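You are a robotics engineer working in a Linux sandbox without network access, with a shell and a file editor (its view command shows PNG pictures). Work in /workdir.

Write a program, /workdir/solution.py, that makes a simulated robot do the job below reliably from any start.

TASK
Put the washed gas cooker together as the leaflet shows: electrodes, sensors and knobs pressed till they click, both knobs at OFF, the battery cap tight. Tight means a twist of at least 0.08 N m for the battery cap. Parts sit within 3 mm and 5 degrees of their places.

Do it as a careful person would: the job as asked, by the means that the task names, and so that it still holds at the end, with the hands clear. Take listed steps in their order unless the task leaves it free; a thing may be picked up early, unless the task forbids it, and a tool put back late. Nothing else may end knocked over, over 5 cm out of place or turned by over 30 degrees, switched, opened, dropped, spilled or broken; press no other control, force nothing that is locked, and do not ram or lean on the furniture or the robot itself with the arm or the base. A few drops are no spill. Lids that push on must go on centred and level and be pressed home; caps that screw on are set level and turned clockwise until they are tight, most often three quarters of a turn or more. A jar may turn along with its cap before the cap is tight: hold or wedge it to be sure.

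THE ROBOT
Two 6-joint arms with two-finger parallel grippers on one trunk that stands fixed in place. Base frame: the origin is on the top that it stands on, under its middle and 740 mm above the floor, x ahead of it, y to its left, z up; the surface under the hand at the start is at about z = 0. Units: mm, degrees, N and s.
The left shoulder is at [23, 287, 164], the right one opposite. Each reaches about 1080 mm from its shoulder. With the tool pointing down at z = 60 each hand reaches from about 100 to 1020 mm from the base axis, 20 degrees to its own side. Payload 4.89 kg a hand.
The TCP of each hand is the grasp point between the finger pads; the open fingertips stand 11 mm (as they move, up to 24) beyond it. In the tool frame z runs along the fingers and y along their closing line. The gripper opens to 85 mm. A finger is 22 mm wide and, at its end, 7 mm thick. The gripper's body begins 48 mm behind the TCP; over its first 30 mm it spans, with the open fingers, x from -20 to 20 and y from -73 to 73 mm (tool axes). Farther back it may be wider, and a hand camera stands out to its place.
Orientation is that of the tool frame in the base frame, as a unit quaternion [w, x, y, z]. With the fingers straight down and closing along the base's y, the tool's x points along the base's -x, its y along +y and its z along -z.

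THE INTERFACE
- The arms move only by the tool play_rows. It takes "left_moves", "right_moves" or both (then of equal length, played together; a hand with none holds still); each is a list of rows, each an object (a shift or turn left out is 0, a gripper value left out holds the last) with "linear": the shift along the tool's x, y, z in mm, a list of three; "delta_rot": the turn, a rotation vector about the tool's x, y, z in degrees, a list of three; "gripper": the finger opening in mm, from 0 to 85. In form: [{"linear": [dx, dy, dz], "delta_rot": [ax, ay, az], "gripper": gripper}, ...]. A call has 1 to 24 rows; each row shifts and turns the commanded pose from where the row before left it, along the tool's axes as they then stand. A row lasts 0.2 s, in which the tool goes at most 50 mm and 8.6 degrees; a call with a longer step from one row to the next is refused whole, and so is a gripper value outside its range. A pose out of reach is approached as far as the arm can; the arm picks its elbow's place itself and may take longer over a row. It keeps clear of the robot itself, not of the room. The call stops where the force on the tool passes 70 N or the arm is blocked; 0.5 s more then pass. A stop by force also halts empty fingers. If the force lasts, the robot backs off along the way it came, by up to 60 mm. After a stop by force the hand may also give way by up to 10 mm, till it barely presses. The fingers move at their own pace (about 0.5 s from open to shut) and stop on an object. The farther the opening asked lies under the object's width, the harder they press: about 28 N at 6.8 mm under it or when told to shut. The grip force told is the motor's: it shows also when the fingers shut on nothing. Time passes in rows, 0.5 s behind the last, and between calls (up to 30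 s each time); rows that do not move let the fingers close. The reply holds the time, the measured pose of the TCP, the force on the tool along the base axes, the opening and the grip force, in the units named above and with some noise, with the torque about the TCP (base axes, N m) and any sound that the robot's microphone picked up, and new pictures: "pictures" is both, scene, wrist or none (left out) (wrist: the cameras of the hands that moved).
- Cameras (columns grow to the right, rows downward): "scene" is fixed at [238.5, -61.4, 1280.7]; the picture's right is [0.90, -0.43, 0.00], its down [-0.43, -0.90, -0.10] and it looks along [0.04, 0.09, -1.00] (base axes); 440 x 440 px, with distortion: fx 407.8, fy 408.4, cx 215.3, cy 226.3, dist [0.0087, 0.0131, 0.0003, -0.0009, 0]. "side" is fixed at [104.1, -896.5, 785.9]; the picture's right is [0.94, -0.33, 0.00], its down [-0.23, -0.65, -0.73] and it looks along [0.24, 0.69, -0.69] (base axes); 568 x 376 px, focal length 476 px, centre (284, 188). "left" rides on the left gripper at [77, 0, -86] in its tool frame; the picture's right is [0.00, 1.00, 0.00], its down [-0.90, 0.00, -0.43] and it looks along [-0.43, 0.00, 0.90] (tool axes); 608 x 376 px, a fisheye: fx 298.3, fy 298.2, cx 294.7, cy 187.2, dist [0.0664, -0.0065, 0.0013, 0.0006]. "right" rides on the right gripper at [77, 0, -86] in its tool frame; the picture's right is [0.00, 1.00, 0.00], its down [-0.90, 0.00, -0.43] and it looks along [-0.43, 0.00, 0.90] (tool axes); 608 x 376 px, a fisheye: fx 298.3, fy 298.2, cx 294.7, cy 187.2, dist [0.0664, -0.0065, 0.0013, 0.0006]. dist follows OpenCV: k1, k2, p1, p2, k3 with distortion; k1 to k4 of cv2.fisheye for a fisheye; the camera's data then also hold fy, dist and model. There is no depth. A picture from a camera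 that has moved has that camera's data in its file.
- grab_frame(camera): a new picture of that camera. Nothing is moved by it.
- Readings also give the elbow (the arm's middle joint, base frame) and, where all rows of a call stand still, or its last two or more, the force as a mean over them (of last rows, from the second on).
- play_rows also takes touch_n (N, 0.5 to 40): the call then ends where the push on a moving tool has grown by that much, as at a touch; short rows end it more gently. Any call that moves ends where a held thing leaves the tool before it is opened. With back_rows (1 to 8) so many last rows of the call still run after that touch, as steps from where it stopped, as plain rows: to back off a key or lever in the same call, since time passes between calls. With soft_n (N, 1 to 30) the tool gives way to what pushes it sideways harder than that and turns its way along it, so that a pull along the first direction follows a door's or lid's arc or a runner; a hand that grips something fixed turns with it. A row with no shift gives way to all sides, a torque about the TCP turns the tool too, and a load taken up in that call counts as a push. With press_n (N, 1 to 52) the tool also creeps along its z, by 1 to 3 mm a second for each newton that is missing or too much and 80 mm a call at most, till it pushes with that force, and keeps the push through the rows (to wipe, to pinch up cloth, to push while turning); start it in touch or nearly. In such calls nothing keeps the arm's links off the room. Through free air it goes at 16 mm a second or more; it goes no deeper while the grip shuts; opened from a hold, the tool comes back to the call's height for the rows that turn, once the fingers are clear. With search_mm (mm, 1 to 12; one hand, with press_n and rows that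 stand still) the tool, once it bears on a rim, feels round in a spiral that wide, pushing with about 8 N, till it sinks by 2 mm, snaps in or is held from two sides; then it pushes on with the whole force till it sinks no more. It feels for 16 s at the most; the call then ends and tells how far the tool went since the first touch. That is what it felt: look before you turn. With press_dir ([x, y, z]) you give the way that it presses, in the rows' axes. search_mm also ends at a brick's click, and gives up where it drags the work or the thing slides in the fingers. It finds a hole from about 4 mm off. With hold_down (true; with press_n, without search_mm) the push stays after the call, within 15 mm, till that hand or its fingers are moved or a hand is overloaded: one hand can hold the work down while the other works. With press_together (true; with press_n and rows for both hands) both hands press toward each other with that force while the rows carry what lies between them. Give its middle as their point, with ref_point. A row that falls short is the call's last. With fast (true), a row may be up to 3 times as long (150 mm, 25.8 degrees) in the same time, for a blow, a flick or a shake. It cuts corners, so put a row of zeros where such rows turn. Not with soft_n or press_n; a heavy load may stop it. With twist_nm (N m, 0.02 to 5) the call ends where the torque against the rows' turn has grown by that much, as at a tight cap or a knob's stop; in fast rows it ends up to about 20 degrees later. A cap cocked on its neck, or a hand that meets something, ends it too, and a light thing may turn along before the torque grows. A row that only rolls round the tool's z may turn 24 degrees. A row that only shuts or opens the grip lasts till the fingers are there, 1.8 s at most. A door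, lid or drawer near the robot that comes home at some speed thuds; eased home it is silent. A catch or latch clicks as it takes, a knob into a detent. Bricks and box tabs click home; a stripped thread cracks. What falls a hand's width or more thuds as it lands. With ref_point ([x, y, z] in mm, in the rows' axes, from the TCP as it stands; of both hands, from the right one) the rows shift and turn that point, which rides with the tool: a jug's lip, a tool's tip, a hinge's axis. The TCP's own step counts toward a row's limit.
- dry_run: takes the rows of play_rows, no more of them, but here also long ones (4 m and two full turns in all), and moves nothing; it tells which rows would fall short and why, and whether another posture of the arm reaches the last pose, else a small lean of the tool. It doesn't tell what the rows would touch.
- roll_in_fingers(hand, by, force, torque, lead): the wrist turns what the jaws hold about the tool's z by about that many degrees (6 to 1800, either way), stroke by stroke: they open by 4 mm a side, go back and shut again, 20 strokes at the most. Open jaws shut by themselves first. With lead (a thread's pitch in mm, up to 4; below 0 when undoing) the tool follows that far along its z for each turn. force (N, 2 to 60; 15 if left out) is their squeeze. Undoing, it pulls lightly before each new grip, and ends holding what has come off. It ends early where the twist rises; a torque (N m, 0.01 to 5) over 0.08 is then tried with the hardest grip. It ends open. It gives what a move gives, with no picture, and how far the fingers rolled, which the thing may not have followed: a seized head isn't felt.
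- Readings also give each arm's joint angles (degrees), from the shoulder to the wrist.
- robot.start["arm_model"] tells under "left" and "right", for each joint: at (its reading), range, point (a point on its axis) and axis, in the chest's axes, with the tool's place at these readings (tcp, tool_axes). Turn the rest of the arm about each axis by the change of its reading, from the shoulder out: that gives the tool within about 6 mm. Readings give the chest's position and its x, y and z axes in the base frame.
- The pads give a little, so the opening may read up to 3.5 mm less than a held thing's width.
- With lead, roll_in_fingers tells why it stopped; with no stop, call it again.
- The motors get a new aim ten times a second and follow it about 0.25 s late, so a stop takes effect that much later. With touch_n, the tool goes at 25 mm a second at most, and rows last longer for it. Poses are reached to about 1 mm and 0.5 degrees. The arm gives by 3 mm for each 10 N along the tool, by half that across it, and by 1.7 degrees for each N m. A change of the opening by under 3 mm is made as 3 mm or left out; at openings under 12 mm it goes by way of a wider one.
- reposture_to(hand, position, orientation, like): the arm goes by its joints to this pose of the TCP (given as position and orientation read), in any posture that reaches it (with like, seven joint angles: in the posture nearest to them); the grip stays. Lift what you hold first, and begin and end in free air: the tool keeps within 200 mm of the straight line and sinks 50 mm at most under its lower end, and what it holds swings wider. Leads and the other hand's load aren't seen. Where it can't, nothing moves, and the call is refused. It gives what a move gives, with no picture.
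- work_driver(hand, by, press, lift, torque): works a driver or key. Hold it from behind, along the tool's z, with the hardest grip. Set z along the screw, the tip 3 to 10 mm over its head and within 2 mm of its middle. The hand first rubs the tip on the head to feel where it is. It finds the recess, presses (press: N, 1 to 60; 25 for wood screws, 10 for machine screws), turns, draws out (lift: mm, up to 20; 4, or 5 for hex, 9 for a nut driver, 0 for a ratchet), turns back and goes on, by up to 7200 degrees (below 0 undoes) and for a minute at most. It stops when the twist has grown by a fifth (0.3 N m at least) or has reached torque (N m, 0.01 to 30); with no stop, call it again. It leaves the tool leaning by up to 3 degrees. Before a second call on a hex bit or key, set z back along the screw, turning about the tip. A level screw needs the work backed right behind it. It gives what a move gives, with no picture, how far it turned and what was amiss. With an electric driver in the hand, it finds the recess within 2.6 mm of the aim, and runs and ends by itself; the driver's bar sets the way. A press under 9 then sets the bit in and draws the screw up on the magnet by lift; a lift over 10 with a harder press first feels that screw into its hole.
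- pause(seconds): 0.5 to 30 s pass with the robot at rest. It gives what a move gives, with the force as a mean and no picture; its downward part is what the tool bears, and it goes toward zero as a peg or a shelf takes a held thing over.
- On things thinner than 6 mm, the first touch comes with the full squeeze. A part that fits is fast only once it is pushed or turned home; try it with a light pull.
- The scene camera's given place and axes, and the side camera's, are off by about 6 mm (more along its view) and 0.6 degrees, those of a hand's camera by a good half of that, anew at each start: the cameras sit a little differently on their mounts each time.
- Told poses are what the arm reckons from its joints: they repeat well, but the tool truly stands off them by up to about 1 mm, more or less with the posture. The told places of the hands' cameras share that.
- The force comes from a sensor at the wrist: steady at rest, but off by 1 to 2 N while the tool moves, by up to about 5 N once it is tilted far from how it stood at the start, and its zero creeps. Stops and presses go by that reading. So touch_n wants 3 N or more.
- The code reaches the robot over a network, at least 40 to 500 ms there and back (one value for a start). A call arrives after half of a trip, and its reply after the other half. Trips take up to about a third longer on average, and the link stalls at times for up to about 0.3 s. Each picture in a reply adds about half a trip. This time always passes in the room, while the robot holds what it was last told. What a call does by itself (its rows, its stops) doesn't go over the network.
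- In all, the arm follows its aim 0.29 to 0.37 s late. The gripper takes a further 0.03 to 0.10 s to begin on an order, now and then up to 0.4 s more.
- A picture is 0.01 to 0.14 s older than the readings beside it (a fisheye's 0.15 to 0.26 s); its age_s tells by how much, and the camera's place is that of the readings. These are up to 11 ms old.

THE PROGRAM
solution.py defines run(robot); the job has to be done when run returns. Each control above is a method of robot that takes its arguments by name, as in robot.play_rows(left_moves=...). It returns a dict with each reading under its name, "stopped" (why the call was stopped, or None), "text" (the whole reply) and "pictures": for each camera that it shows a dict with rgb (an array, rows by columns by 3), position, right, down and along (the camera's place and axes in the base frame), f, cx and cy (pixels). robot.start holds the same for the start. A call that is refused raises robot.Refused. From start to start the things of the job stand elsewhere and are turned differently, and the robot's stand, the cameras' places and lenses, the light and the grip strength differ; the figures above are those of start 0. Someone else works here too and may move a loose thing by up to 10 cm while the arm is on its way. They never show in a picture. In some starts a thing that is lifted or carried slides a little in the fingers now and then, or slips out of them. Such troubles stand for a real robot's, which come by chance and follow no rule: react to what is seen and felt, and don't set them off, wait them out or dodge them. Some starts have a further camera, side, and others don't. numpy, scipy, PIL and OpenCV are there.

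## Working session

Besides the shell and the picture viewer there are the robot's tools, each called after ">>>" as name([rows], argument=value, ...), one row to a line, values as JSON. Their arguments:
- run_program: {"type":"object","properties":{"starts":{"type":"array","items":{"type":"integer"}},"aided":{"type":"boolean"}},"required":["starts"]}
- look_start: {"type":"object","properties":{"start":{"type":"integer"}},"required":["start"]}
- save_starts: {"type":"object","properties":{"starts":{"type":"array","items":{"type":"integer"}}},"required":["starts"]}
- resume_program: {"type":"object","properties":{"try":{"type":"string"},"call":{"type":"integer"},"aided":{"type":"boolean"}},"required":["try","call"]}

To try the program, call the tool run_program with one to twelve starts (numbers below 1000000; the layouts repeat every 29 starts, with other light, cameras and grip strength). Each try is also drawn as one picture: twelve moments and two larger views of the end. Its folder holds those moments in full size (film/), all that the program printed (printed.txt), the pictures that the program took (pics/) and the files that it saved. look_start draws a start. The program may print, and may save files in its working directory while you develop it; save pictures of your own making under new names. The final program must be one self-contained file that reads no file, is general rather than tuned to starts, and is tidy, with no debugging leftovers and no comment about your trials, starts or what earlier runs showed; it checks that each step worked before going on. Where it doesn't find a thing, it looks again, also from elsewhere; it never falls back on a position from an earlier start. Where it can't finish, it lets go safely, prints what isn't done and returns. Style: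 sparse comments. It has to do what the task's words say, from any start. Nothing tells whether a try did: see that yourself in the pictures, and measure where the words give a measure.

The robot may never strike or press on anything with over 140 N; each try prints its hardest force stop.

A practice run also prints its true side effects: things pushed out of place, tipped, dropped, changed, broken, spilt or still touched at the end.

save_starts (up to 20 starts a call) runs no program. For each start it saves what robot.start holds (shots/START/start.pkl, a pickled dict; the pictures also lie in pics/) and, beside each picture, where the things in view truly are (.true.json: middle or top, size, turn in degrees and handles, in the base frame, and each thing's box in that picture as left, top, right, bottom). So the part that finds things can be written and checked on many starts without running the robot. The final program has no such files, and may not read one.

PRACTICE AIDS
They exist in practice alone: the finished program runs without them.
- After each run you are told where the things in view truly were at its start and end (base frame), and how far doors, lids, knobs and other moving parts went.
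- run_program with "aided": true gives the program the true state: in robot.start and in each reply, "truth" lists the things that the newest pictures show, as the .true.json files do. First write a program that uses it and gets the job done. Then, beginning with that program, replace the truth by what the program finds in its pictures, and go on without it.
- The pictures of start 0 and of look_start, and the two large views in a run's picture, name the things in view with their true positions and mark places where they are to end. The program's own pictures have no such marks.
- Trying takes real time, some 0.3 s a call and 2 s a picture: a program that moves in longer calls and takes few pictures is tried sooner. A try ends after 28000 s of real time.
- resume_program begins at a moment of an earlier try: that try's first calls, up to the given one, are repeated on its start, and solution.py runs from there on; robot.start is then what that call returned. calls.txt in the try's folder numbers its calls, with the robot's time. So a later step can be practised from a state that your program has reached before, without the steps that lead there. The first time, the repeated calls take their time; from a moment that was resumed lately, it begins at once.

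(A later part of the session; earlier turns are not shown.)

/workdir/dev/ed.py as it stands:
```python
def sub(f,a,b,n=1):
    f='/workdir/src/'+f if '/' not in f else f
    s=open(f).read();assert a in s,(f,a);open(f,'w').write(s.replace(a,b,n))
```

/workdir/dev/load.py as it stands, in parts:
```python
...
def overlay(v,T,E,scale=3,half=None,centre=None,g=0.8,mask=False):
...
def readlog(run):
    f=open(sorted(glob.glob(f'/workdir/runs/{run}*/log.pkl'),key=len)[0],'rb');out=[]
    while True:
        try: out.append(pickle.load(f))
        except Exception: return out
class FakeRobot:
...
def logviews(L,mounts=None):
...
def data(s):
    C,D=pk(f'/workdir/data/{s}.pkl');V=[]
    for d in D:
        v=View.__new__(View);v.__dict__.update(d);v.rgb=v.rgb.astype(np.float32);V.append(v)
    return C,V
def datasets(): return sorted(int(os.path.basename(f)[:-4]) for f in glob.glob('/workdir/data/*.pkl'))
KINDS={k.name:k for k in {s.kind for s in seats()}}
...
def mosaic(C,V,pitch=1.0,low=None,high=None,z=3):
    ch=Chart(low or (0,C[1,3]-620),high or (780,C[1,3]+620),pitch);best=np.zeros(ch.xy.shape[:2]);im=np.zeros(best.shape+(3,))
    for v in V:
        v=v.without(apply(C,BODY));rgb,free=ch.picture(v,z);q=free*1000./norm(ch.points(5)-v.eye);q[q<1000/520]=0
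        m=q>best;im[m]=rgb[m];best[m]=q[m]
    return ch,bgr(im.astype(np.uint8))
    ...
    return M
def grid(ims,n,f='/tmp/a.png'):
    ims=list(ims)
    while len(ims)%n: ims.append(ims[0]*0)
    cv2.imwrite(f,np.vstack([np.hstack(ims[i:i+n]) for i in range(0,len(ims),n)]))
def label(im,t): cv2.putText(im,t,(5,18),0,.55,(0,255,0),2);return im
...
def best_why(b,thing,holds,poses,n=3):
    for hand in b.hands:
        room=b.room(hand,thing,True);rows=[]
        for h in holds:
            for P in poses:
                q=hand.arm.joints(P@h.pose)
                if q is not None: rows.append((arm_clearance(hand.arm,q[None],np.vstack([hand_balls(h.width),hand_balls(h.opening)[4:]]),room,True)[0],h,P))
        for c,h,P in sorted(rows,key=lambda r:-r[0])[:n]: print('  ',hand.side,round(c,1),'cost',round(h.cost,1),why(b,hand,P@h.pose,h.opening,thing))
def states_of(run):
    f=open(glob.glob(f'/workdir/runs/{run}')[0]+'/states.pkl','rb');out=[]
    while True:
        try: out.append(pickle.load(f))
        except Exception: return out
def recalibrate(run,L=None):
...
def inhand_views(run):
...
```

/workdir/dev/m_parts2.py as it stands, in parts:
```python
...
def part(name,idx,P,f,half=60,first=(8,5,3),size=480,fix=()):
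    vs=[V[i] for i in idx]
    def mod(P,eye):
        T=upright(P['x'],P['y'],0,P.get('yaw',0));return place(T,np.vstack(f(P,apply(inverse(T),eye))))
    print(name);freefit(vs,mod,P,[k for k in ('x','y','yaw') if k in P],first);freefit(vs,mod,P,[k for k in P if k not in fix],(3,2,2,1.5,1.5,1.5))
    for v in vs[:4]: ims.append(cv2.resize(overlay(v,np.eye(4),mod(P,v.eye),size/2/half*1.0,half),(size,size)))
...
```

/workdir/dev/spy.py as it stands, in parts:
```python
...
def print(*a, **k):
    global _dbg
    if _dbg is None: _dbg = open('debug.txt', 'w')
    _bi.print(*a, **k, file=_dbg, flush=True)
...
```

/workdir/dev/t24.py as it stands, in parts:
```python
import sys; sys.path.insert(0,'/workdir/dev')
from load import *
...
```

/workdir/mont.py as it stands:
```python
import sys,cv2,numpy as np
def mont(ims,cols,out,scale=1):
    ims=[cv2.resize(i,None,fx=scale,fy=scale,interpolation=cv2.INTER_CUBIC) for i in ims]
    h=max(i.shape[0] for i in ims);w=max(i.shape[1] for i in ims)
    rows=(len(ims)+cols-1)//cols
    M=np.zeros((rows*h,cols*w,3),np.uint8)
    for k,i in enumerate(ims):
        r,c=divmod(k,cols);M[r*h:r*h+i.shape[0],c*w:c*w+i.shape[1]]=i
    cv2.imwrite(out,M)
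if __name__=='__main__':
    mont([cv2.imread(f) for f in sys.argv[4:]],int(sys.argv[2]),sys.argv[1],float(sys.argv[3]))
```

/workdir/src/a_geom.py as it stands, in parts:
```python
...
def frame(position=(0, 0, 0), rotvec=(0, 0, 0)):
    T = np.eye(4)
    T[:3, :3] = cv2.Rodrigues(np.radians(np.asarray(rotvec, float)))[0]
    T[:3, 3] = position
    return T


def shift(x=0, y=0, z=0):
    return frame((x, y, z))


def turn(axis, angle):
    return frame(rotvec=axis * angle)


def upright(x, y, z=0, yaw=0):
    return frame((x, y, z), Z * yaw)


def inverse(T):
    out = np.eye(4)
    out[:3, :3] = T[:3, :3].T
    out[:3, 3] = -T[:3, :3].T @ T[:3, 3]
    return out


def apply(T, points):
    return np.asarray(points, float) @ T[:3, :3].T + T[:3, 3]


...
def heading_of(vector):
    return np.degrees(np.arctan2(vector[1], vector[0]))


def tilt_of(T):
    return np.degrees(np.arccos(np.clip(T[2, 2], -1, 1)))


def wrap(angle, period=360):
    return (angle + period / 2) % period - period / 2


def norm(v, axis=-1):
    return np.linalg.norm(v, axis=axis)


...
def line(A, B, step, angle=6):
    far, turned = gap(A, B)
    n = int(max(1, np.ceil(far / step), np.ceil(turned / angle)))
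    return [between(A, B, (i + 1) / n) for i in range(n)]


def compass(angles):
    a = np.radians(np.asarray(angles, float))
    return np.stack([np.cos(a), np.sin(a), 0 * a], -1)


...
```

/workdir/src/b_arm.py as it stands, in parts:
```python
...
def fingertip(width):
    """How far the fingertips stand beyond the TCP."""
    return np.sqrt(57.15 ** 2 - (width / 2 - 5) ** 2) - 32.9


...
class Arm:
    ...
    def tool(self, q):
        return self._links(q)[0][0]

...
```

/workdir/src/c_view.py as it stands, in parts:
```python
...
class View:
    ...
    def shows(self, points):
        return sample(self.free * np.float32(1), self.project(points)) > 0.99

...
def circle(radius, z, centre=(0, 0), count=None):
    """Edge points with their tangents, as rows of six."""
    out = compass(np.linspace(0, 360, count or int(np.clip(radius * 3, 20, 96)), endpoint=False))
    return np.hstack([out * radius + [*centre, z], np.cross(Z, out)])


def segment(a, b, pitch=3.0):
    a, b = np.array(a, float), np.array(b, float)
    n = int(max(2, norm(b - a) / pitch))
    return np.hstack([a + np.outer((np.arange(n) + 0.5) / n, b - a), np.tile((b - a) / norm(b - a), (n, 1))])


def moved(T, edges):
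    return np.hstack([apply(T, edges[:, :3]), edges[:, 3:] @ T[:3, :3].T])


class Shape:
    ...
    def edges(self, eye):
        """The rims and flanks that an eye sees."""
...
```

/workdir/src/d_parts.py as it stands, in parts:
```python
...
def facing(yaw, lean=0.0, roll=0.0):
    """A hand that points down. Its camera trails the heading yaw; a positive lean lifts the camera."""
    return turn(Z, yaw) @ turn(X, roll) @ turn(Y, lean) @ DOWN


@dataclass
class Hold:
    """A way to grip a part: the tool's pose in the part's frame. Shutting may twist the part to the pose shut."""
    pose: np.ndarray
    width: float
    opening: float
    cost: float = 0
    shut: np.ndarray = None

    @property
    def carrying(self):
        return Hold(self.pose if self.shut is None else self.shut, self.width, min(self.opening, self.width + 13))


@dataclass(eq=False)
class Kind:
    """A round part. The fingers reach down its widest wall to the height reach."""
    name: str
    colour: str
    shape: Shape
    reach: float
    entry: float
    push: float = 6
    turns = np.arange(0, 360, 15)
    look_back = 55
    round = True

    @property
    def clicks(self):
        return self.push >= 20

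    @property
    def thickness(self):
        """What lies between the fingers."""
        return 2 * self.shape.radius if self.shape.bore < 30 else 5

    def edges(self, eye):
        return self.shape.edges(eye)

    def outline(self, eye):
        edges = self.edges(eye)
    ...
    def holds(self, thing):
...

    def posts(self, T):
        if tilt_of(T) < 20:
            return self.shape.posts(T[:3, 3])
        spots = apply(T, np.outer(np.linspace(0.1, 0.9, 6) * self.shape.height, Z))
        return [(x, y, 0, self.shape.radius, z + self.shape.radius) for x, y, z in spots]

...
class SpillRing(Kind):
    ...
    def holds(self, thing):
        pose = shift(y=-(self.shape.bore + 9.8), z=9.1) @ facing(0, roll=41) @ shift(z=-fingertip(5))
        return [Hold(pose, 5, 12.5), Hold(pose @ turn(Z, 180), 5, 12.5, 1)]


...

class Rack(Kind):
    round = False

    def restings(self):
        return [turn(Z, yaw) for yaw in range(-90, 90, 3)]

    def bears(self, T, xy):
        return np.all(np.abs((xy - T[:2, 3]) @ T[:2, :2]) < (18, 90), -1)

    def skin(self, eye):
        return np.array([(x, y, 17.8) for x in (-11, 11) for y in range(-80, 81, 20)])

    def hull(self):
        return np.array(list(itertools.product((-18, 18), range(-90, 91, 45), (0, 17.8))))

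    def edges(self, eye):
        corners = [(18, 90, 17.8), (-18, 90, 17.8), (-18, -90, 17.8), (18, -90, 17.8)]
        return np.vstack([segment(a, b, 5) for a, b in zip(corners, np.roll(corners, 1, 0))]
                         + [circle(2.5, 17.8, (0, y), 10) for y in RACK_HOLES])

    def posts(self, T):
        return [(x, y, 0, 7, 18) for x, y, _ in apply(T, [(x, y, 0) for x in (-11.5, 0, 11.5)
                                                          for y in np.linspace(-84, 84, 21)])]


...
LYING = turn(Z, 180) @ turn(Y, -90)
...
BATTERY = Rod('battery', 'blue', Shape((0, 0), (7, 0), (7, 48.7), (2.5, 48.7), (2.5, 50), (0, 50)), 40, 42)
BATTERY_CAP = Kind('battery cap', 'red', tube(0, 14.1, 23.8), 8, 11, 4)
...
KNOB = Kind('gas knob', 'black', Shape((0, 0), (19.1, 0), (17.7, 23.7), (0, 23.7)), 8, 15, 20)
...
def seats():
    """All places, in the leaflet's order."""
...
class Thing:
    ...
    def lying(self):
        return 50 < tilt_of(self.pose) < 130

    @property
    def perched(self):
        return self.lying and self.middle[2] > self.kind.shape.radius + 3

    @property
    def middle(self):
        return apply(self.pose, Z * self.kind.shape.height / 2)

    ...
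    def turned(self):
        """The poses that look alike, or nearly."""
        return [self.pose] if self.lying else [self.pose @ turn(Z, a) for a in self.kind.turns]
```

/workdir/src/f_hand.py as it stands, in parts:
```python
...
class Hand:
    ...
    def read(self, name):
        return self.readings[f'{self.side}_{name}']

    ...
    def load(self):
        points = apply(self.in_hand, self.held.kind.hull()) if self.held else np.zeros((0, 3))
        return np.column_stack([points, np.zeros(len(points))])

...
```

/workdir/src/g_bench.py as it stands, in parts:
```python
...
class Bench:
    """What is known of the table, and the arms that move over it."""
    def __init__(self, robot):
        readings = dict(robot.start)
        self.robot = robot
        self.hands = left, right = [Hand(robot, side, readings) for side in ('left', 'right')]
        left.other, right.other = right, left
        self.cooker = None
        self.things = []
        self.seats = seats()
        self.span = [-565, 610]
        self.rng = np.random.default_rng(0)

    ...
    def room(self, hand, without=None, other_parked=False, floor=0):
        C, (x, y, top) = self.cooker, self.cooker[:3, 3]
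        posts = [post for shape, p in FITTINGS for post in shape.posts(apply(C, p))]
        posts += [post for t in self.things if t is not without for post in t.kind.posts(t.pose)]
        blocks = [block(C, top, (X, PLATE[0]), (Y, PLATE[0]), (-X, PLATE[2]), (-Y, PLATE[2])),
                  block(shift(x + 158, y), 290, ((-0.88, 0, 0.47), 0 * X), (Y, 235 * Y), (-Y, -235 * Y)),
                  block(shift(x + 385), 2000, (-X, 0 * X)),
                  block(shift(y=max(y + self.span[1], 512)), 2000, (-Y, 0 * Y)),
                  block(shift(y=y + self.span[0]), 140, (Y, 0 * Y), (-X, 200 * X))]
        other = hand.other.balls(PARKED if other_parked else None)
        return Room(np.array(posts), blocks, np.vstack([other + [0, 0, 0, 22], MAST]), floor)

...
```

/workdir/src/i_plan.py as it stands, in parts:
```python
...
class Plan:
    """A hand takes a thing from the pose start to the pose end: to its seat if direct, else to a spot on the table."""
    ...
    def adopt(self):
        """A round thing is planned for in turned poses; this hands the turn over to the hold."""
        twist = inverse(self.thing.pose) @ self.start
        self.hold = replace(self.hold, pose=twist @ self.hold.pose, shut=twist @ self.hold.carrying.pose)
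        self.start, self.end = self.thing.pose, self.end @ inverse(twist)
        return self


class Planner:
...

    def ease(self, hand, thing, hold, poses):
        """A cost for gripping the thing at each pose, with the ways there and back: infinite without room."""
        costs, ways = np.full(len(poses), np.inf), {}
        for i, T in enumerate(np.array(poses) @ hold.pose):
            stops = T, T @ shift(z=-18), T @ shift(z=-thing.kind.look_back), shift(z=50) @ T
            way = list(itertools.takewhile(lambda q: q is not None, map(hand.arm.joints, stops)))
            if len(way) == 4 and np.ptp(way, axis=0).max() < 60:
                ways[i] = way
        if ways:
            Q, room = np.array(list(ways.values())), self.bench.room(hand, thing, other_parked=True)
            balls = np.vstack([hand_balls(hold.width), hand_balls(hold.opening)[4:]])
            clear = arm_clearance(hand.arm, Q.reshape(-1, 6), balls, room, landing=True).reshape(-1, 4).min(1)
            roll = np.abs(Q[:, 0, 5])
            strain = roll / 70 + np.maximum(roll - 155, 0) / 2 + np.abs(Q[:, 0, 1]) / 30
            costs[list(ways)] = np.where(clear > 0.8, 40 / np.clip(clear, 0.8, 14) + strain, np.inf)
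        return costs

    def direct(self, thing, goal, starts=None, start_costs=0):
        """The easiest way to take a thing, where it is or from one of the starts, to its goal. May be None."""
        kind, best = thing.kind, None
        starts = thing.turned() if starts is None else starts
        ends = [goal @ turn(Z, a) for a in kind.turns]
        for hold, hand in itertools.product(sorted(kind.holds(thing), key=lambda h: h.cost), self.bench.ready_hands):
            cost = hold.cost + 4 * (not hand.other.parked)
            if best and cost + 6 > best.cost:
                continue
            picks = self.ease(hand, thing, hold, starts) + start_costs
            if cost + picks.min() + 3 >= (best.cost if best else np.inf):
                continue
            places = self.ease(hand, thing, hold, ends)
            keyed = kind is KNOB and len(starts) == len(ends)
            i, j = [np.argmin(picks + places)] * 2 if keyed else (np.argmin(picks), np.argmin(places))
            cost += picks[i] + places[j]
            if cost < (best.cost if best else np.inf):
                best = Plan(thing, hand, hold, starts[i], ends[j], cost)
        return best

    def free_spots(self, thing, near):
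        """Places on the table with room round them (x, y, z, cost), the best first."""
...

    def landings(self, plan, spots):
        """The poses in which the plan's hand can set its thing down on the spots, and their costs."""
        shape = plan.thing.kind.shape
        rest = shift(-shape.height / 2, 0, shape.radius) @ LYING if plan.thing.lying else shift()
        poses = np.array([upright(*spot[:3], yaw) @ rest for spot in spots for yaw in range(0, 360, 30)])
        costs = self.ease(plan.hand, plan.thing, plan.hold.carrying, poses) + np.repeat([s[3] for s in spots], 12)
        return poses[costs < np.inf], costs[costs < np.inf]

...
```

```bash
cd /workdir && cat > dev/t25.py <<'EOF'
import sys; sys.path.insert(0,'/workdir/dev')
from load import *
ims=[]
for run in sys.argv[1:]:
    for kind,h,v in inhand_views(run):
        if isinstance(kind,SpillRing):
            T=v.tool@inverse(h.pose);E=kind.edges(apply(inverse(T),v.eye))
            im=overlay(v,T,E[::2],1.3,(165,125),g=.6);ims.append(label(im,f'{run[-1]} {v.n} {v.side} w{v.width}'))
if os.path.exists('/tmp/a.png'): os.remove('/tmp/a.png')
grid(ims,3)
EOF
python3 dev/t25.py 017_start{1,4,5,6}; for s in 1 3 4 5 6; do grep -A8 "^== [45] .*spill ring" runs/017_start$s/debug.txt | grep "shut\|lifted" | tr '\n' ' ' | sed 's/  */ /g'; echo; done
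```

```text
 shut [-0.4 0. 0.1] [ 0.2 -1.1 1.2] 5.6 lifted [-0.1 -0.6 -0.3] 5.6 shut [-0.6 -0.2 -0.4] [-0.5 -0.3 -0.5] 4.8 lifted [-1. 0. -2.4] 4.8 
 shut [-0.1 0.2 -0.4] [ 1. -1.8 2.7] 4.8 lifted [ 1. -1.9 -0.3] 4.3 
 shut [-0.2 -0.8 0.2] [-1.6 1. -0.6] 5.1 lifted [-1.1 1. -1.6] 5.1 
 shut [ 0.4 -0.5 0.7] [ 0.8 -0.7 -1.1] 5.5 lifted [ 0.1 -0.3 -2.4] 5.5 shut [-0.1 -0.2 0.5] [ 0.6 -0.1 -0.9] 5.5 lifted [ 0.4 0.1 -2.1] 5.2 
 shut [0.6 0.4 0.3] [0.3 1.5 0.4] 5.3 lifted [-0.5 1.4 -0.7] 4.7 shut [ 0.8 -0.7 -0.2] [0.5 0.3 0.8] 4.7 lifted [ 0.7 0.5 -1.3] 4.7 shut [-0.3 -0.6 0. ] [1.8 2.1 0.6] 5.3 lifted [ 1.9 1.9 -1.3] 5.3 
```

View /tmp/a.png

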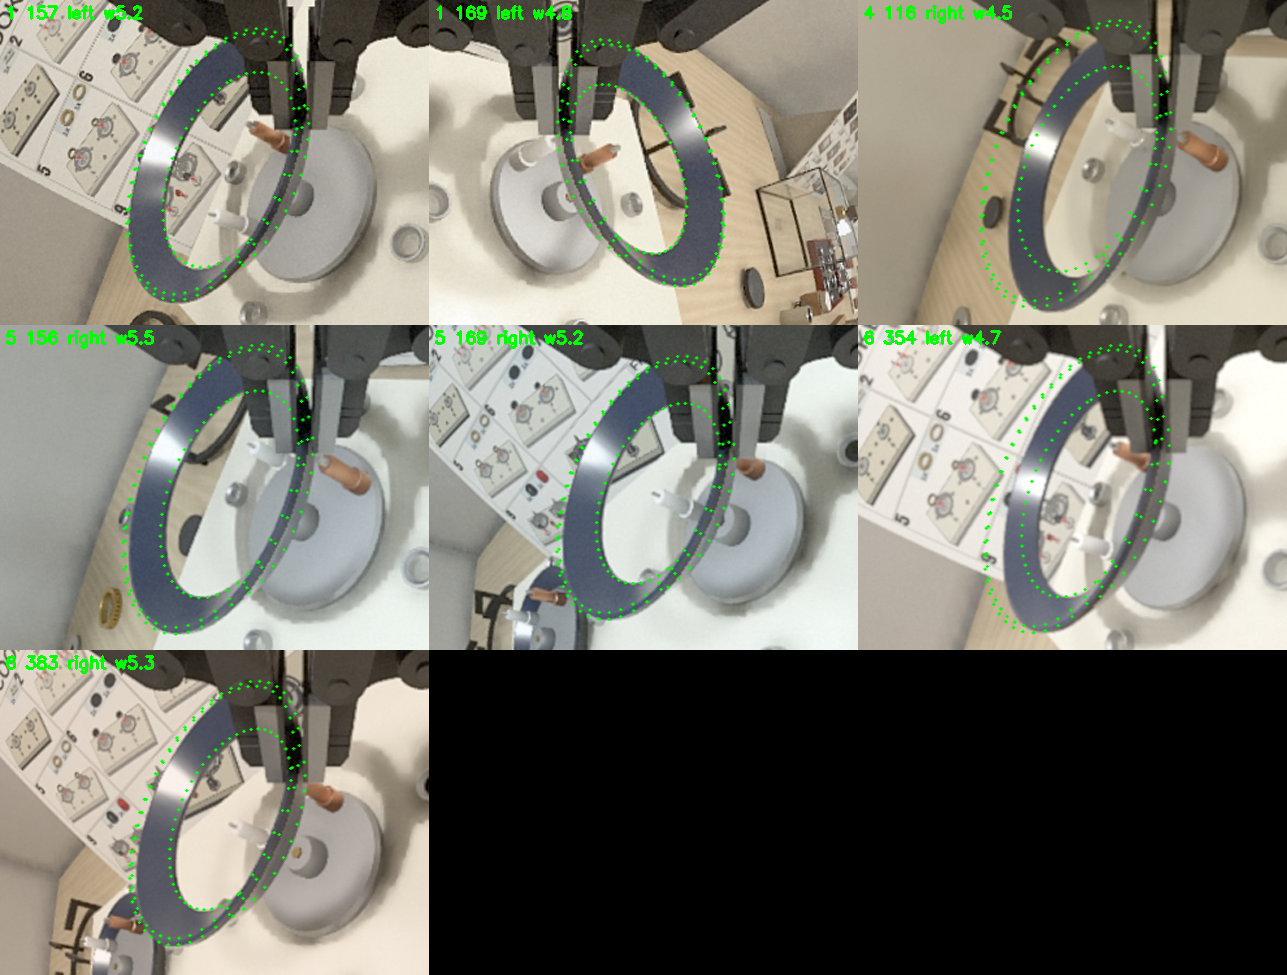

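```bash
cd /workdir && cat >> dev/load.py <<'EOF'
def bench_at(run,k=-1):
    n,t,i,st=states_of(run)[k];L0=pickle.load(open(glob.glob(f'/workdir/runs/{run}')[0]+'/log.pkl','rb'))
    b=Bench(FakeRobot(L0[2]));b.cooker,b.span=st['cooker'],st['span']
    b.things=[Thing(KINDS[a],*r) for a,*r in st['things']]
    for s,j in zip(b.seats,st['seats']): s.thing=None if j is None else b.things[j]
    for h,r in zip(b.hands,st['hands']): h.mount,h.calibrated=r[:2]
    return b,b.seats[i]
EOF
cat > dev/t26.py <<'EOF'
import sys; sys.path.insert(0,'/workdir/dev')
from load import *
for run in sys.argv[1:]:
    b,seat=bench_at(run);print(run,b.cooker[:3,3].round(),b.span)
    for t in b.loose:
        if t.kind is seat.kind:
            print(t.kind.name,t.middle.round(),round(t.score,2));best_why(b,t,t.kind.holds(t),t.turned(),2)
            print([(o.kind.name,o.middle.round()) for o in b.loose if norm(o.middle-t.middle)<200 and o is not t])
EOF
python3 dev/t26.py 017_start3 017_start5 017_start2 | sed 's/  */ /g' | cut -c1-330; python3 - <<'EOF'
import cv2,glob,numpy as np
ims=[cv2.imread(sorted(glob.glob(f'/workdir/runs/017_start{s}/film/*'))[-1]) for s in (3,5,6)]
print(sorted(glob.glob('/workdir/runs/017_start3/film/*'))[-3:])
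EOF
```

```text
017_start3 [432. 3. 61.] [-565, 610]
large spill ring [413. 281. 7.] 0.65
 left 3.5 cost 0 q=[-42. -2. 152. 129. 54. 146.] hand 3.5 ball [ 0. -14. 11. 6.] at [392.9 355. 9.5] links 13 own 94 46 111
 left 3.5 cost 1 q=[-42. -2. 152. 129. 54. -34.] hand 3.5 ball [ 0. 14. 11. 6.] at [392.9 355. 9.5] links 13 own 61 46 102
 right -0.0 cost 0 q=[ 39. 64. 40. 77. 58. -44.] hand 1.1 ball [ 0. -21. -24. 20.] at [513.7 254.2 31.4] links -0 own 361 275 100
 right -0.0 cost 1 q=[ 39. 64. 40. 77. 58. 136.] hand 1.1 ball [ 0. 21. -24. 20.] at [513.7 254.2 31.4] links -0 own 388 275 108
[('pan support', array([538., 343., 4.])), ('gas knob', array([251., 184., 12.]))]
017_start5 [440. 54. 62.] [-565, 610]
knob bezel [152. 605. 4.] 0.7
 left -0.5 cost 10.5 q=[-56. 0. 155. 139. 129. -65.] hand -0.5 ball [ 0. 50. -62. 24.] at [213.3 640.3 69.6] links 34 own 54 25 7
 left -15.1 cost 8.0 q=[-67. -6. 154. 134. 119. -63.] hand -15.1 ball [ 0. 50. -62. 24.] at [189.9 654.9 76.6] links 5 own 63 32 24
 right -32.3 cost 10.5 q=[ 70. 79. 25. 134. 59. 138.] hand 14.5 ball [ 0. -41. 4. 6.] at [119.7 579.6 20.5] links -32 own 485 282 107
 right -61.1 cost 10.5 q=[ 72. 75. 34. 146. 69. 154.] hand 14.5 ball [ 0. -41. 4. 6.] at [114.3 588.9 20.5] links -61 own 487 278 98
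[]
017_start2 [449. 194. 62.] [np.float64(-603.633717444422), 610]
flame sensor [582. 482. 4.] 0.31
 left -11.3 cost 3.3 q=[ -32. 20. 120. 135. 71. -105.] hand -11.3 ball [ 0. 34. -40. 22.] at [606.8 518.9 64.6] links 68 own 330 188 112
 left -14.5 cost 1.7 q=[ -35. 21. 120. 133. 66. -108.] hand -14.5 ball [ 0. 34. -40. 22.] at [605.8 521.8 63.3] links 76 own 326 188 118
[('pan support', array([564., 523., 4.]))]
['/workdir/runs/017_start3/film/09_378s.png', '/workdir/runs/017_start3/film/10_468s.png', '/workdir/runs/017_start3/film/11_545s.png']
```

```bash
cd /workdir && cat > dev/t27.py <<'EOF'
import sys; sys.path.insert(0,'/workdir/dev')
from load import *
ims=[]
for s in datasets():
    C,V=data(s);y=C[1,3]
    ch,im=mosaic(C,V,2.0,(0,y+480),(860,y+800),0)
    for d in (610,650,700): cv2.line(im,((d-480)//2,0),((d-480)//2,20),(0,255,0),1);cv2.line(im,((d-480)//2,410),((d-480)//2,430),(0,255,0),1)
    im=cv2.resize(im,(160,430));ims.append(label(im,f'{s} y{y:.0f}'))
if os.path.exists('/tmp/a.png'): os.remove('/tmp/a.png')
grid(ims,8)
EOF
python3 dev/t27.py
```

```text
(no output)
```

View /tmp/a.png

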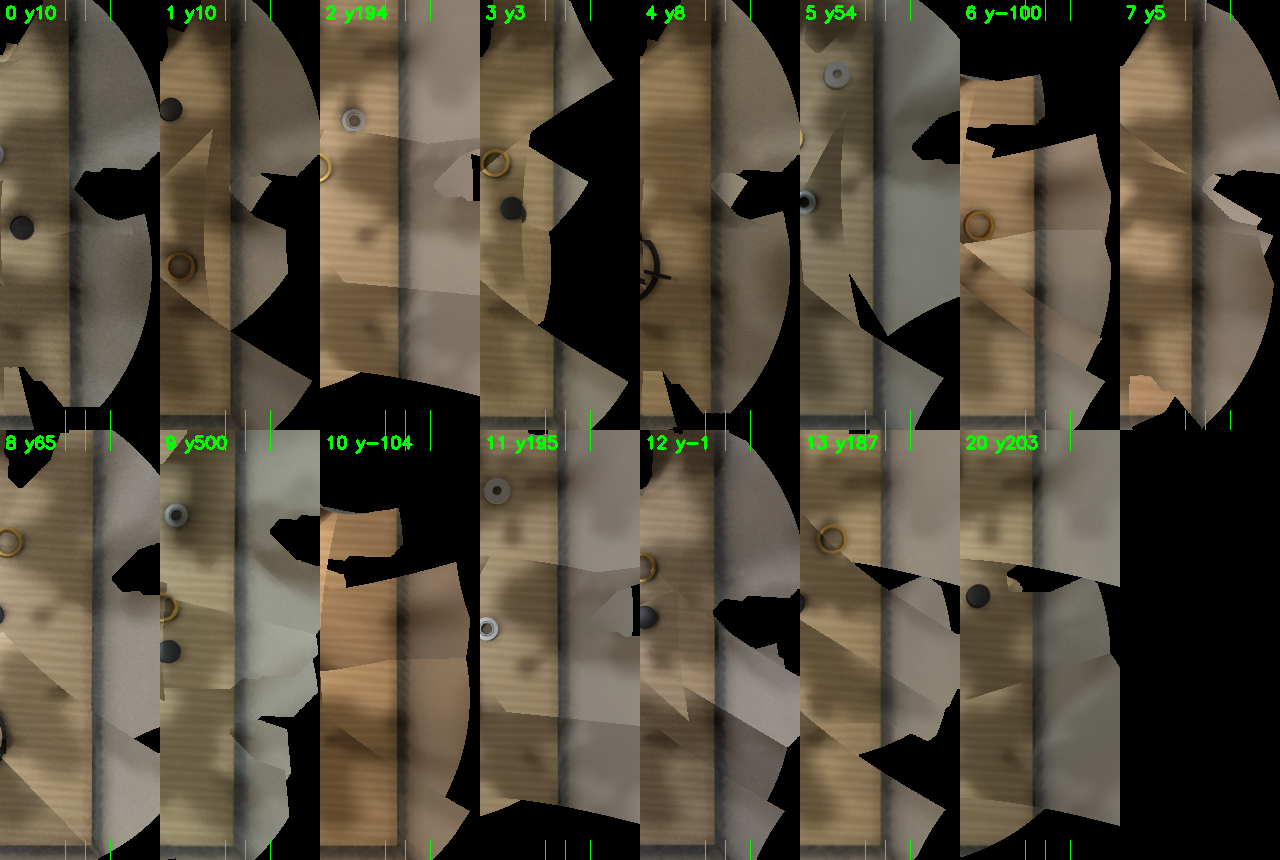

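```bash
cd /workdir && cat > dev/t28.py <<'EOF'
import sys; sys.path.insert(0,'/workdir/dev')
from load import *
run=sys.argv[1];p=np.array(sys.argv[2].split(','),float);n0=int(sys.argv[3])
V=[v for v in logviews(readlog(run),recalibrate(run)) if v.n>=n0 and v.shows(p[None])[0]]
V=sorted(V,key=lambda v:norm(v.eye-p))[:6]
if os.path.exists('/tmp/a.png'): os.remove('/tmp/a.png')
grid([label(overlay(v,frame(p),np.zeros((1,3)),2.5,(80,60)),str(v.n)) for v in V],3)
EOF
python3 dev/t28.py 017_start6 516,-74,73 462
```

```text
(no output)
```

View /tmp/a.png

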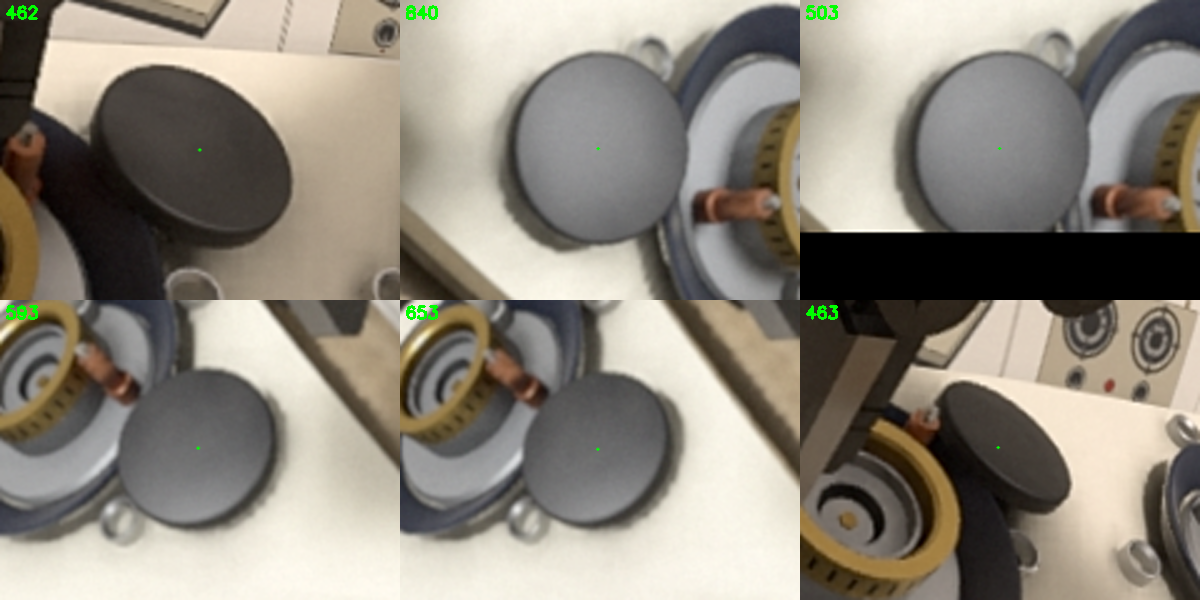

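```bash
cd /workdir && cp -r src old/src_v2 && cat > /tmp/e.py <<'EOF'
import sys; sys.path.insert(0,'/workdir/dev')
from ed import sub
f='/workdir/src/d_parts.py'; s=open(f).read()
a=s.index('@dataclass\nclass Hold:'); b=s.index('class Rack(Kind):')
s=s[:a]+'''@dataclass
class Hold:
    """A way to grip a part: the tool's pose in the part's frame.

    The hand comes along its fingers from back mm away, and may end with a tuck. Shutting may shift the part, so
    that the tool then has the pose shut."""
    pose: np.ndarray
    width: float
    opening: float
    cost: float = 0
    shut: np.ndarray = None
    tuck: tuple = (0, 0, 0)
    back: float = 0

    @property
    def carrying(self):
        return replace(self, pose=self.pose if self.shut is None else self.shut,
                       opening=min(self.opening, self.width + 13))

    def turned(self, T, cost=0):
        return replace(self, pose=T @ self.pose, shut=T @ self.carrying.pose, cost=self.cost + cost)


@dataclass(eq=False)
class Kind:
    """A round part. The fingers reach down its widest wall to the height reach; entry is the depth of its seat."""
    name: str
    colour: str
    shape: Shape
    reach: float
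    entry: float
    push: float = 6
    turns = np.arange(0, 360, 15)
    look_back = 55
    round = True

    @property
    def clicks(self):
        return self.push >= 20

    @property
    def thickness(self):
        """What lies between the fingers."""
        return 2 * self.shape.radius if self.shape.bore < 30 else 5

    @property
    def wall(self):
        """The heights between which the part is widest."""
        heights = self.shape.profile[self.shape.profile[:, 0] > self.shape.radius - 1.5, 1]
        return heights.min(), heights.max()

    @property
    def reversal(self):
        """Turns the part upside down about the middle of its widest wall."""
        return shift(z=sum(self.wall)) @ turn(X, 180)

    def edges(self, eye):
        return self.shape.edges(eye)

    def outline(self, eye):
        edges = self.edges(eye)
        return edges[edges[:, 2] > 0.45 * self.shape.height] if eye[2] > 2 * norm(eye[:2]) else edges

    def skin(self, eye):
        """Points on the surface that show the part's colour."""
        p = self.shape.profile
        areas = (p[:, 0] ** 2 - np.roll(p[:, 0], -1) ** 2)
        return circle(*(p + np.roll(p, -1, 0))[areas.argmax()] / 2, count=24)[:, :3]

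    def patches(self, eye):
        return [(self.colour, self.skin(eye))]

    def corners(self):
        return self.shape.circles[::3, :3]

    def hull(self):
        r, h = self.shape.radius, self.shape.height
        return np.vstack([circle(r, z, count=int(max(6, r / 2)))[:, :3] for z in (0, h)])

    def pieces(self):
        """Convex pieces that together cover the part."""
        if self.shape.bore < 30:
            return [self.hull()]
        return [np.vstack([compass([a, a + 22.5]) * r + z * Z for r, z in self.shape.profile])
                for a in np.arange(0, 360, 22.5)]

    def bears(self, T, xy):
        return norm(xy - T[:2, 3]) < self.shape.radius

    def posts(self, T):
        """The part as obstacles."""
        if tilt_of(T) < 4:
            return self.upright_posts(T)
        return [(x, y, 0, 3, z) for x, y, z in apply(T, self.corners())]

    def upright_posts(self, T):
        return self.shape.posts(T[:3, 3])

    def laid(self, T):
        """The part in the attitude T with its middle over the origin and its lowest point at z = 0."""
        x, y, _ = apply(T, Z * self.shape.height / 2)
        return shift(-x, -y, -apply(T, self.corners())[:, 2].min()) @ T

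    def restings(self):
        return [shift()]

    def tumblings(self):
        """Attitudes that stand for all in which the part may lie after a fall."""
        return [self.laid(turn(Z, yaw) @ turn(Y, -tilt)) for tilt, count in (
            (0, 1), (14, 6), (28, 10), (45, 12), (66, 12), (90, 12)) for yaw in np.arange(count) * 360 / count]

    def alikes(self, T):
        """The poses that have much the same outline, the likeliest first."""
        return [T, T @ self.reversal]

    def across(self, reach, lean, room=13):
        width = 2 * self.shape.radius
        corner = np.sign(lean) * np.interp(abs(lean), (0, 12, 22, 42, 55), (0, 3, 7, 7, 9))
        drop = (11 - abs(corner)) * np.sin(np.radians(abs(lean)))
        pose = shift(z=reach + drop) @ facing(0, lean) @ shift(x=corner, z=-fingertip(width))
        return Hold(pose, width, min(width + room, 85), abs(lean) / 4)

    def holds(self, thing):
        """Grips that serve to fit the part."""
        holds = [self.across(self.reach, lean) for lean in (0, 12, 22, 32, 42, -12, -22, -32)]
        return holds[:1] + [hold.turned(shift(), 12 * (self in (KNOB, BATTERY_CAP))) for hold in holds[1:]]

    def shifting_holds(self, thing):
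        """Grips that only lift the part out of a tight place, or turn it over."""
        low, high = self.wall
        holds = [self.across(reach, lean, room).turned(shift(), cost + (13 - room) / 2)
                 for reach, cost in ((low + 1.2, 0), (max(high - 9, low + 2.5), 3), (high - 3.5, 9))
                 for lean in (0, 22, -22, 42, -42, 60, -52) for room in (13, 6)]
        return [hold.turned(self.reversal) for hold in holds] if thing.overturned else holds


class SpillRing(Kind):
    """Too wide for the jaws; it hangs level when the pads lie flat on its sloping wall."""
    look_back = 85

    @property
    def reversal(self):
        return shift(z=self.shape.height) @ turn(X, 180)

    def pinch(self, depth, tuck=0.0):
        """The pads overlap the wall by depth. The tuck slips the outer finger farther under it."""
        rim = shift(y=-(self.shape.bore + 14.3), z=14.2) @ facing(0, roll=41)
        before = rim @ shift(z=depth - fingertip(5))
        pose = shift(y=tuck) @ before
        step = (inverse(before) @ pose)[:3, 3]
        return [Hold(pose @ T, 5, 12.5, cost, before @ shift(z=step[2]) @ T, step @ T[:3, :3])
                for T, cost in ((shift(), 0), (turn(Z, 180), 1))]

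    def holds(self, thing):
        return self.pinch(6.8, 4.5)

    def shifting_holds(self, thing):
        middle = shift(y=-(self.shape.bore + 8.4), z=7.4)
        if thing.overturned:
            return [hold.turned(middle @ turn(X, 180) @ inverse(middle)) for hold in self.pinch(8)]
        return self.holds(thing) + [hold.turned(middle @ turn(X, -upright) @ inverse(middle), 8 + upright / 5)
                                    for hold in self.pinch(8) for upright in (10, 25, 41)]


class PanSupport(Kind):
    """A ring with four fins; it is gripped by one of them."""
    turns = np.arange(0, 360, 90)
    look_back = 120
    round = False

    def edges(self, eye):
        edges = [self.shape.edges(eye - 10.5 * Z) + np.r_[10.5 * Z, 0, 0, 0]]
        for yaw in self.turns:
            T = turn(Z, yaw)
            near = 2.55 * np.sign(apply(inverse(T), eye)[1])
            edges.append(moved(T, np.vstack([
                segment((31, -near, 58.3), (75, -near, 58.3)), segment((31, near, 46.8), (65, near, 46.8)),
                segment((30.5, -2, 58.3), (30.5, 2, 58.3), 1.3), segment((75.3, -2, 58.3), (75.3, 2, 58.3), 1.3)])))
        return np.vstack(edges)

    def skin(self, eye):
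        return super().skin(eye) + 10.5 * Z

    def corners(self):
        fins = [compass(self.turns) * r + z * Z for r, z in [(72, 0), (75, 38)] + [(r, 58) for r in range(31, 76, 11)]]
        return np.vstack(fins + [super().corners() + 10.5 * Z])

    def hull(self):
        return np.vstack([circle(76, 10, count=32)[:, :3]] + [compass(self.turns) * 74 + z * Z for z in (0, 58)])

    def pieces(self):
        fin = [(x, y, z) for y in (-3, 3) for x, z in ((30, 46), (30, 59), (76, 59), (76, 46))]
        leg = list(itertools.product((65, 76), (-3, 3), (0, 59)))
        return ([piece + 10.5 * Z for piece in super().pieces()]
                + [apply(turn(Z, yaw), piece) for yaw in self.turns for piece in (fin, leg)])

    def upright_posts(self, T):
        fins = apply(T, [out * r for out in compass(self.turns) for r in range(33, 76, 8)])
        return [(*T[:2, 3], 67, 76, T[2, 3] + 18)] + [(x, y, 0, 4.5, z + 59) for x, y, z in fins]

    def restings(self):
        return [turn(Z, yaw) for yaw in range(0, 90, 6)]

    def alikes(self, T):
        return [T @ turn(Z, yaw) for yaw in range(0, 90, 10)]

    def holds(self, thing):
        return [Hold(shift(x=-43, z=self.reach) @ facing(yaw, lean) @ shift(z=-fingertip(5)), 5, 20, cost)
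                for yaw, lean, cost in ((0, 0, 0), (180, 0, 2), (0, 20, 5), (0, -20, 5), (180, 20, 6), (180, -20, 6))]

    def shifting_holds(self, thing):
        return self.holds(thing) + [Hold(shift(x=-60, z=47) @ facing(yaw, lean) @ shift(z=-fingertip(5)), 5, 20, 9)
                                    for yaw in (0, 180) for lean in (0, 45, -45)]


class Rod(Kind):
    """A slim part. Lying (x up), it is gripped with a leaning hand, so that it can be stood up."""

    def skin(self, eye):
        spots = compass(heading_of(eye) + np.array([-25, 0, 25])) * self.shape.radius
        return np.vstack([spots + Z * z for z in (17, 20, 23, 26)])

    def patches(self, eye):
        top = circle(self.shape.radius * 0.7, self.shape.profile[:, 1][-4], count=12)[:, :3]
        flank = [(self.colour, self.skin(eye))] * int(eye[2] < 5 * norm(eye[:2]))
        return flank + [('white' if self is BATTERY else self.colour, top)] * int(eye[2] > 2 * norm(eye[:2]))

    def posts(self, T):
        if tilt_of(T) < 20:
            return self.upright_posts(T)
        spots = apply(T, np.outer(np.linspace(0.1, 0.9, 6) * self.shape.height, Z))
        return [(x, y, 0, self.shape.radius, z + self.shape.radius) for x, y, z in spots]

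    def restings(self):
        return [self.laid(turn(Z, yaw) @ LYING) for yaw in range(0, 360, 15)] + [shift()] * (self is BATTERY)

    def tumblings(self):
        return [self.laid(turn(Z, yaw) @ turn(Y, -slope) @ LYING) for slope, yaws in (
            (0, range(0, 180, 15)), (22, range(0, 360, 15)), (48, range(0, 360, 30))) for yaw in yaws] + [shift()]

    def alikes(self, T):
        return super().alikes(T) if tilt_of(T) > 25 else [T]

    def holds(self, thing):
        if not thing.lying:
            return super().holds(thing)
        r, holds = self.shape.radius, []
        for lean in (30, 25, 36, 42, 20):
            along = self.reach + min(1.8 * r / np.tan(np.radians(lean)), 19.5)
            pose = shift(0.5 - r, 0, along) @ inverse(LYING) @ facing(180, -lean) @ shift(x=-11, z=-fingertip(2 * r))
            holds.append(Hold(pose, 2 * r, 2 * r + 9, abs(lean - 30) / 3))
        return holds

    def shifting_holds(self, thing):
        """A lying part may be lifted across its width, by its ends, or askew."""
        if not thing.lying:
            return super().shifting_holds(thing)
        r, length, holds = self.shape.radius, self.shape.height, []
        for yaw, lean, aside in itertools.product(range(0, 360, 15), (0, 15, 30, 42, -15, -30), (0, -5, 5)):
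            askew = abs(wrap(yaw, 180))
            sin, cos = np.sin(np.radians(askew)), np.cos(np.radians(askew))
            width = 2 * r if askew <= 45 else length * sin
            if lean and (aside or askew > 50):
                continue
            opening = max(2 * r, min(length, 22 / max(cos, 0.1)) * sin + 2 * r * cos * (askew < 70)) + 9
            pose, shut = (shift(0.5 - r, 0, length * (0.56 if askew < 45 else 0.5)) @ inverse(LYING) @ facing(a, lean)
                          @ shift(x=aside + 9 * np.sign(lean), z=-fingertip(width) - 0.9 * bool(lean))
                          for a in (yaw, yaw - wrap(yaw, 180) * (askew <= 45)))
            cost = np.interp(askew, (0, 30, 45, 60, 75, 90), (0, 3, 12, 14, 6, 5)) + abs(lean) / 5 + abs(aside) / 2
            holds.append(Hold(pose, width, opening, cost, shut))
        return holds + [hold.turned(shift(x=r - 2), 10) for hold in holds if thing.perched]


'''+s[b:]
s=s.replace('''    def posts(self, T):
        return [(x, y, 0, 7, 18)''','''    def upright_posts(self, T):
        return [(x, y, 0, 7, 18)''')
s=s.replace('''        return 50 < tilt_of(self.pose) < 130

    @property
    def perched(self):
        return self.lying and self.middle[2] > self.kind.shape.radius + 3
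''','''        return isinstance(self.kind, Rod) and 25 < tilt_of(self.pose) < 155

    @property
    def overturned(self):
        return not self.lying and tilt_of(self.pose) > 112

    @property
    def perched(self):
        """Whether it rests askew or on something else."""
        if self.lying:
            return self.middle[2] > self.kind.shape.radius + 3
        return tilt_of(self.pose) > 7
''')
open(f,'w').write(s)

f='/workdir/src/i_plan.py'; s=open(f).read()
s=s.replace("        self.hold = replace(self.hold, pose=twist @ self.hold.pose, shut=twist @ self.hold.carrying.pose)\n        self.start, self.end = self.thing.pose, self.end @ inverse(twist)\n","        self.hold, self.start, self.end = self.hold.turned(twist), self.thing.pose, self.end @ inverse(twist)\n")
s=s.replace("T @ shift(z=-thing.kind.look_back), shift","T @ shift(z=-hold.back), shift")
s=s.replace('''    def ease(self, hand,''','''    def options(self, kind, holds):
        """Each hold for each hand, with a long or a short approach, and its cost; the cheapest first."""
        options = [(hold.cost + cost + 4 * (not hand.other.parked), replace(hold, back=back), hand) for hold in holds
                   for back, cost in ((kind.look_back, 0), (22, 12)) for hand in self.bench.ready_hands]
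        return sorted(options, key=lambda option: option[0])

    def ease(self, hand,''')
s=s.replace('''        for hold, hand in itertools.product(sorted(kind.holds(thing), key=lambda h: h.cost), self.bench.ready_hands):
            cost = hold.cost + 4 * (not hand.other.parked)
            if best and cost + 6 > best.cost:
                continue
            picks = self.ease(hand, thing, hold, starts) + start_costs''','''        for cost, hold, hand in self.options(kind, kind.holds(Thing(kind, starts[0]))):
            if best and cost + 6 > best.cost:
                break
            picks = self.ease(hand, thing, hold, starts) + start_costs''')
a=s.index('    def landings(self, plan, spots):')
s=s[:a]+'''    def landings(self, plan, spots, tilt=0):
        """The poses in which the plan's hand can set its thing down on the spots, and their costs."""
        kind = plan.thing.kind
        rests = [LYING] if plan.thing.lying else [shift()]
        if tilt:
            fingers = plan.hold.pose[:3, 2]
            rests = [turn(Y, tilt) @ turn(Z, a - heading_of(fingers)) for a in (0, 180)]
        poses = np.array([upright(*spot[:3], yaw) @ kind.laid(rest)
                          for spot in spots for rest in rests for yaw in range(0, 360, 30)])
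        costs = self.ease(plan.hand, plan.thing, plan.hold.carrying, shift(z=2.5) @ poses)
        costs += np.repeat(spots[:, 3], 12 * len(rests))
        return poses[costs < np.inf], costs[costs < np.inf]

    def picks(self, thing, goal, holds, count):
        """The easiest ways to grip a thing."""
        picks, starts = [], thing.turned()
        for cost, hold, hand in self.options(thing.kind, holds):
            if len(picks) >= count and cost + 3 > picks[count - 1].cost:
                break
            costs = self.ease(hand, thing, hold, starts) + cost
            if costs.min() < np.inf:
                picks.append(Plan(thing, hand, hold, starts[costs.argmin()], goal, costs.min(), direct=False))
                picks.sort(key=lambda plan: plan.cost)
        return picks[:count]

    def by_way_of_table(self, thing, goal):
        """A way to move a thing to a spot on the table from which it can be taken to its goal. May be None."""
        spots = self.free_spots(thing, (thing.middle + goal[:3, 3]) / 2)
        picks = self.picks(thing, goal, thing.kind.shifting_holds(thing), 5)
        for plan, some in itertools.product(picks, (spots[:6], spots[6:])):
            poses, costs = self.landings(plan, some) if len(some) else ((), ())
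            onward = len(poses) and self.direct(thing, goal, poses, costs)
            if onward:
                return replace(plan, end=onward.start, cost=plan.cost + onward.cost)
        return None

    def turning_over(self, thing):
        """A way to stand an overturned thing on its edge, leaning so that it falls right way up. May be None."""
        spots = self.free_spots(thing, thing.middle)[:8]
        picks = self.picks(thing, None, thing.kind.shifting_holds(thing), 40)
        for tilt, plan in itertools.product((50, 62, 72, 90, 180) if len(spots) else (), picks):
            poses, costs = self.landings(plan, spots, tilt)
            if len(poses) and (tilt < 180 or thing.pose[2, 3] > thing.kind.shape.height + 5):
                return replace(plan, end=poses[costs.argmin()])
        return None
'''
open(f,'w').write(s)
sub('g_bench.py','self.span = [-565, 610]','self.span = [-565, 628]')
sub('g_bench.py','max(y + self.span[1], 512)','max(y + self.span[1], 525)')
EOF
python3 /tmp/e.py && sed -n 1,22p src/i_plan.py | tail -8
```

```text
    def adopt(self):
        """A round thing is planned for in turned poses; this hands the turn over to the hold."""
        twist = inverse(self.thing.pose) @ self.start
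        self.hold, self.start, self.end = self.hold.turned(twist), self.thing.pose, self.end @ inverse(twist)
        return self
```

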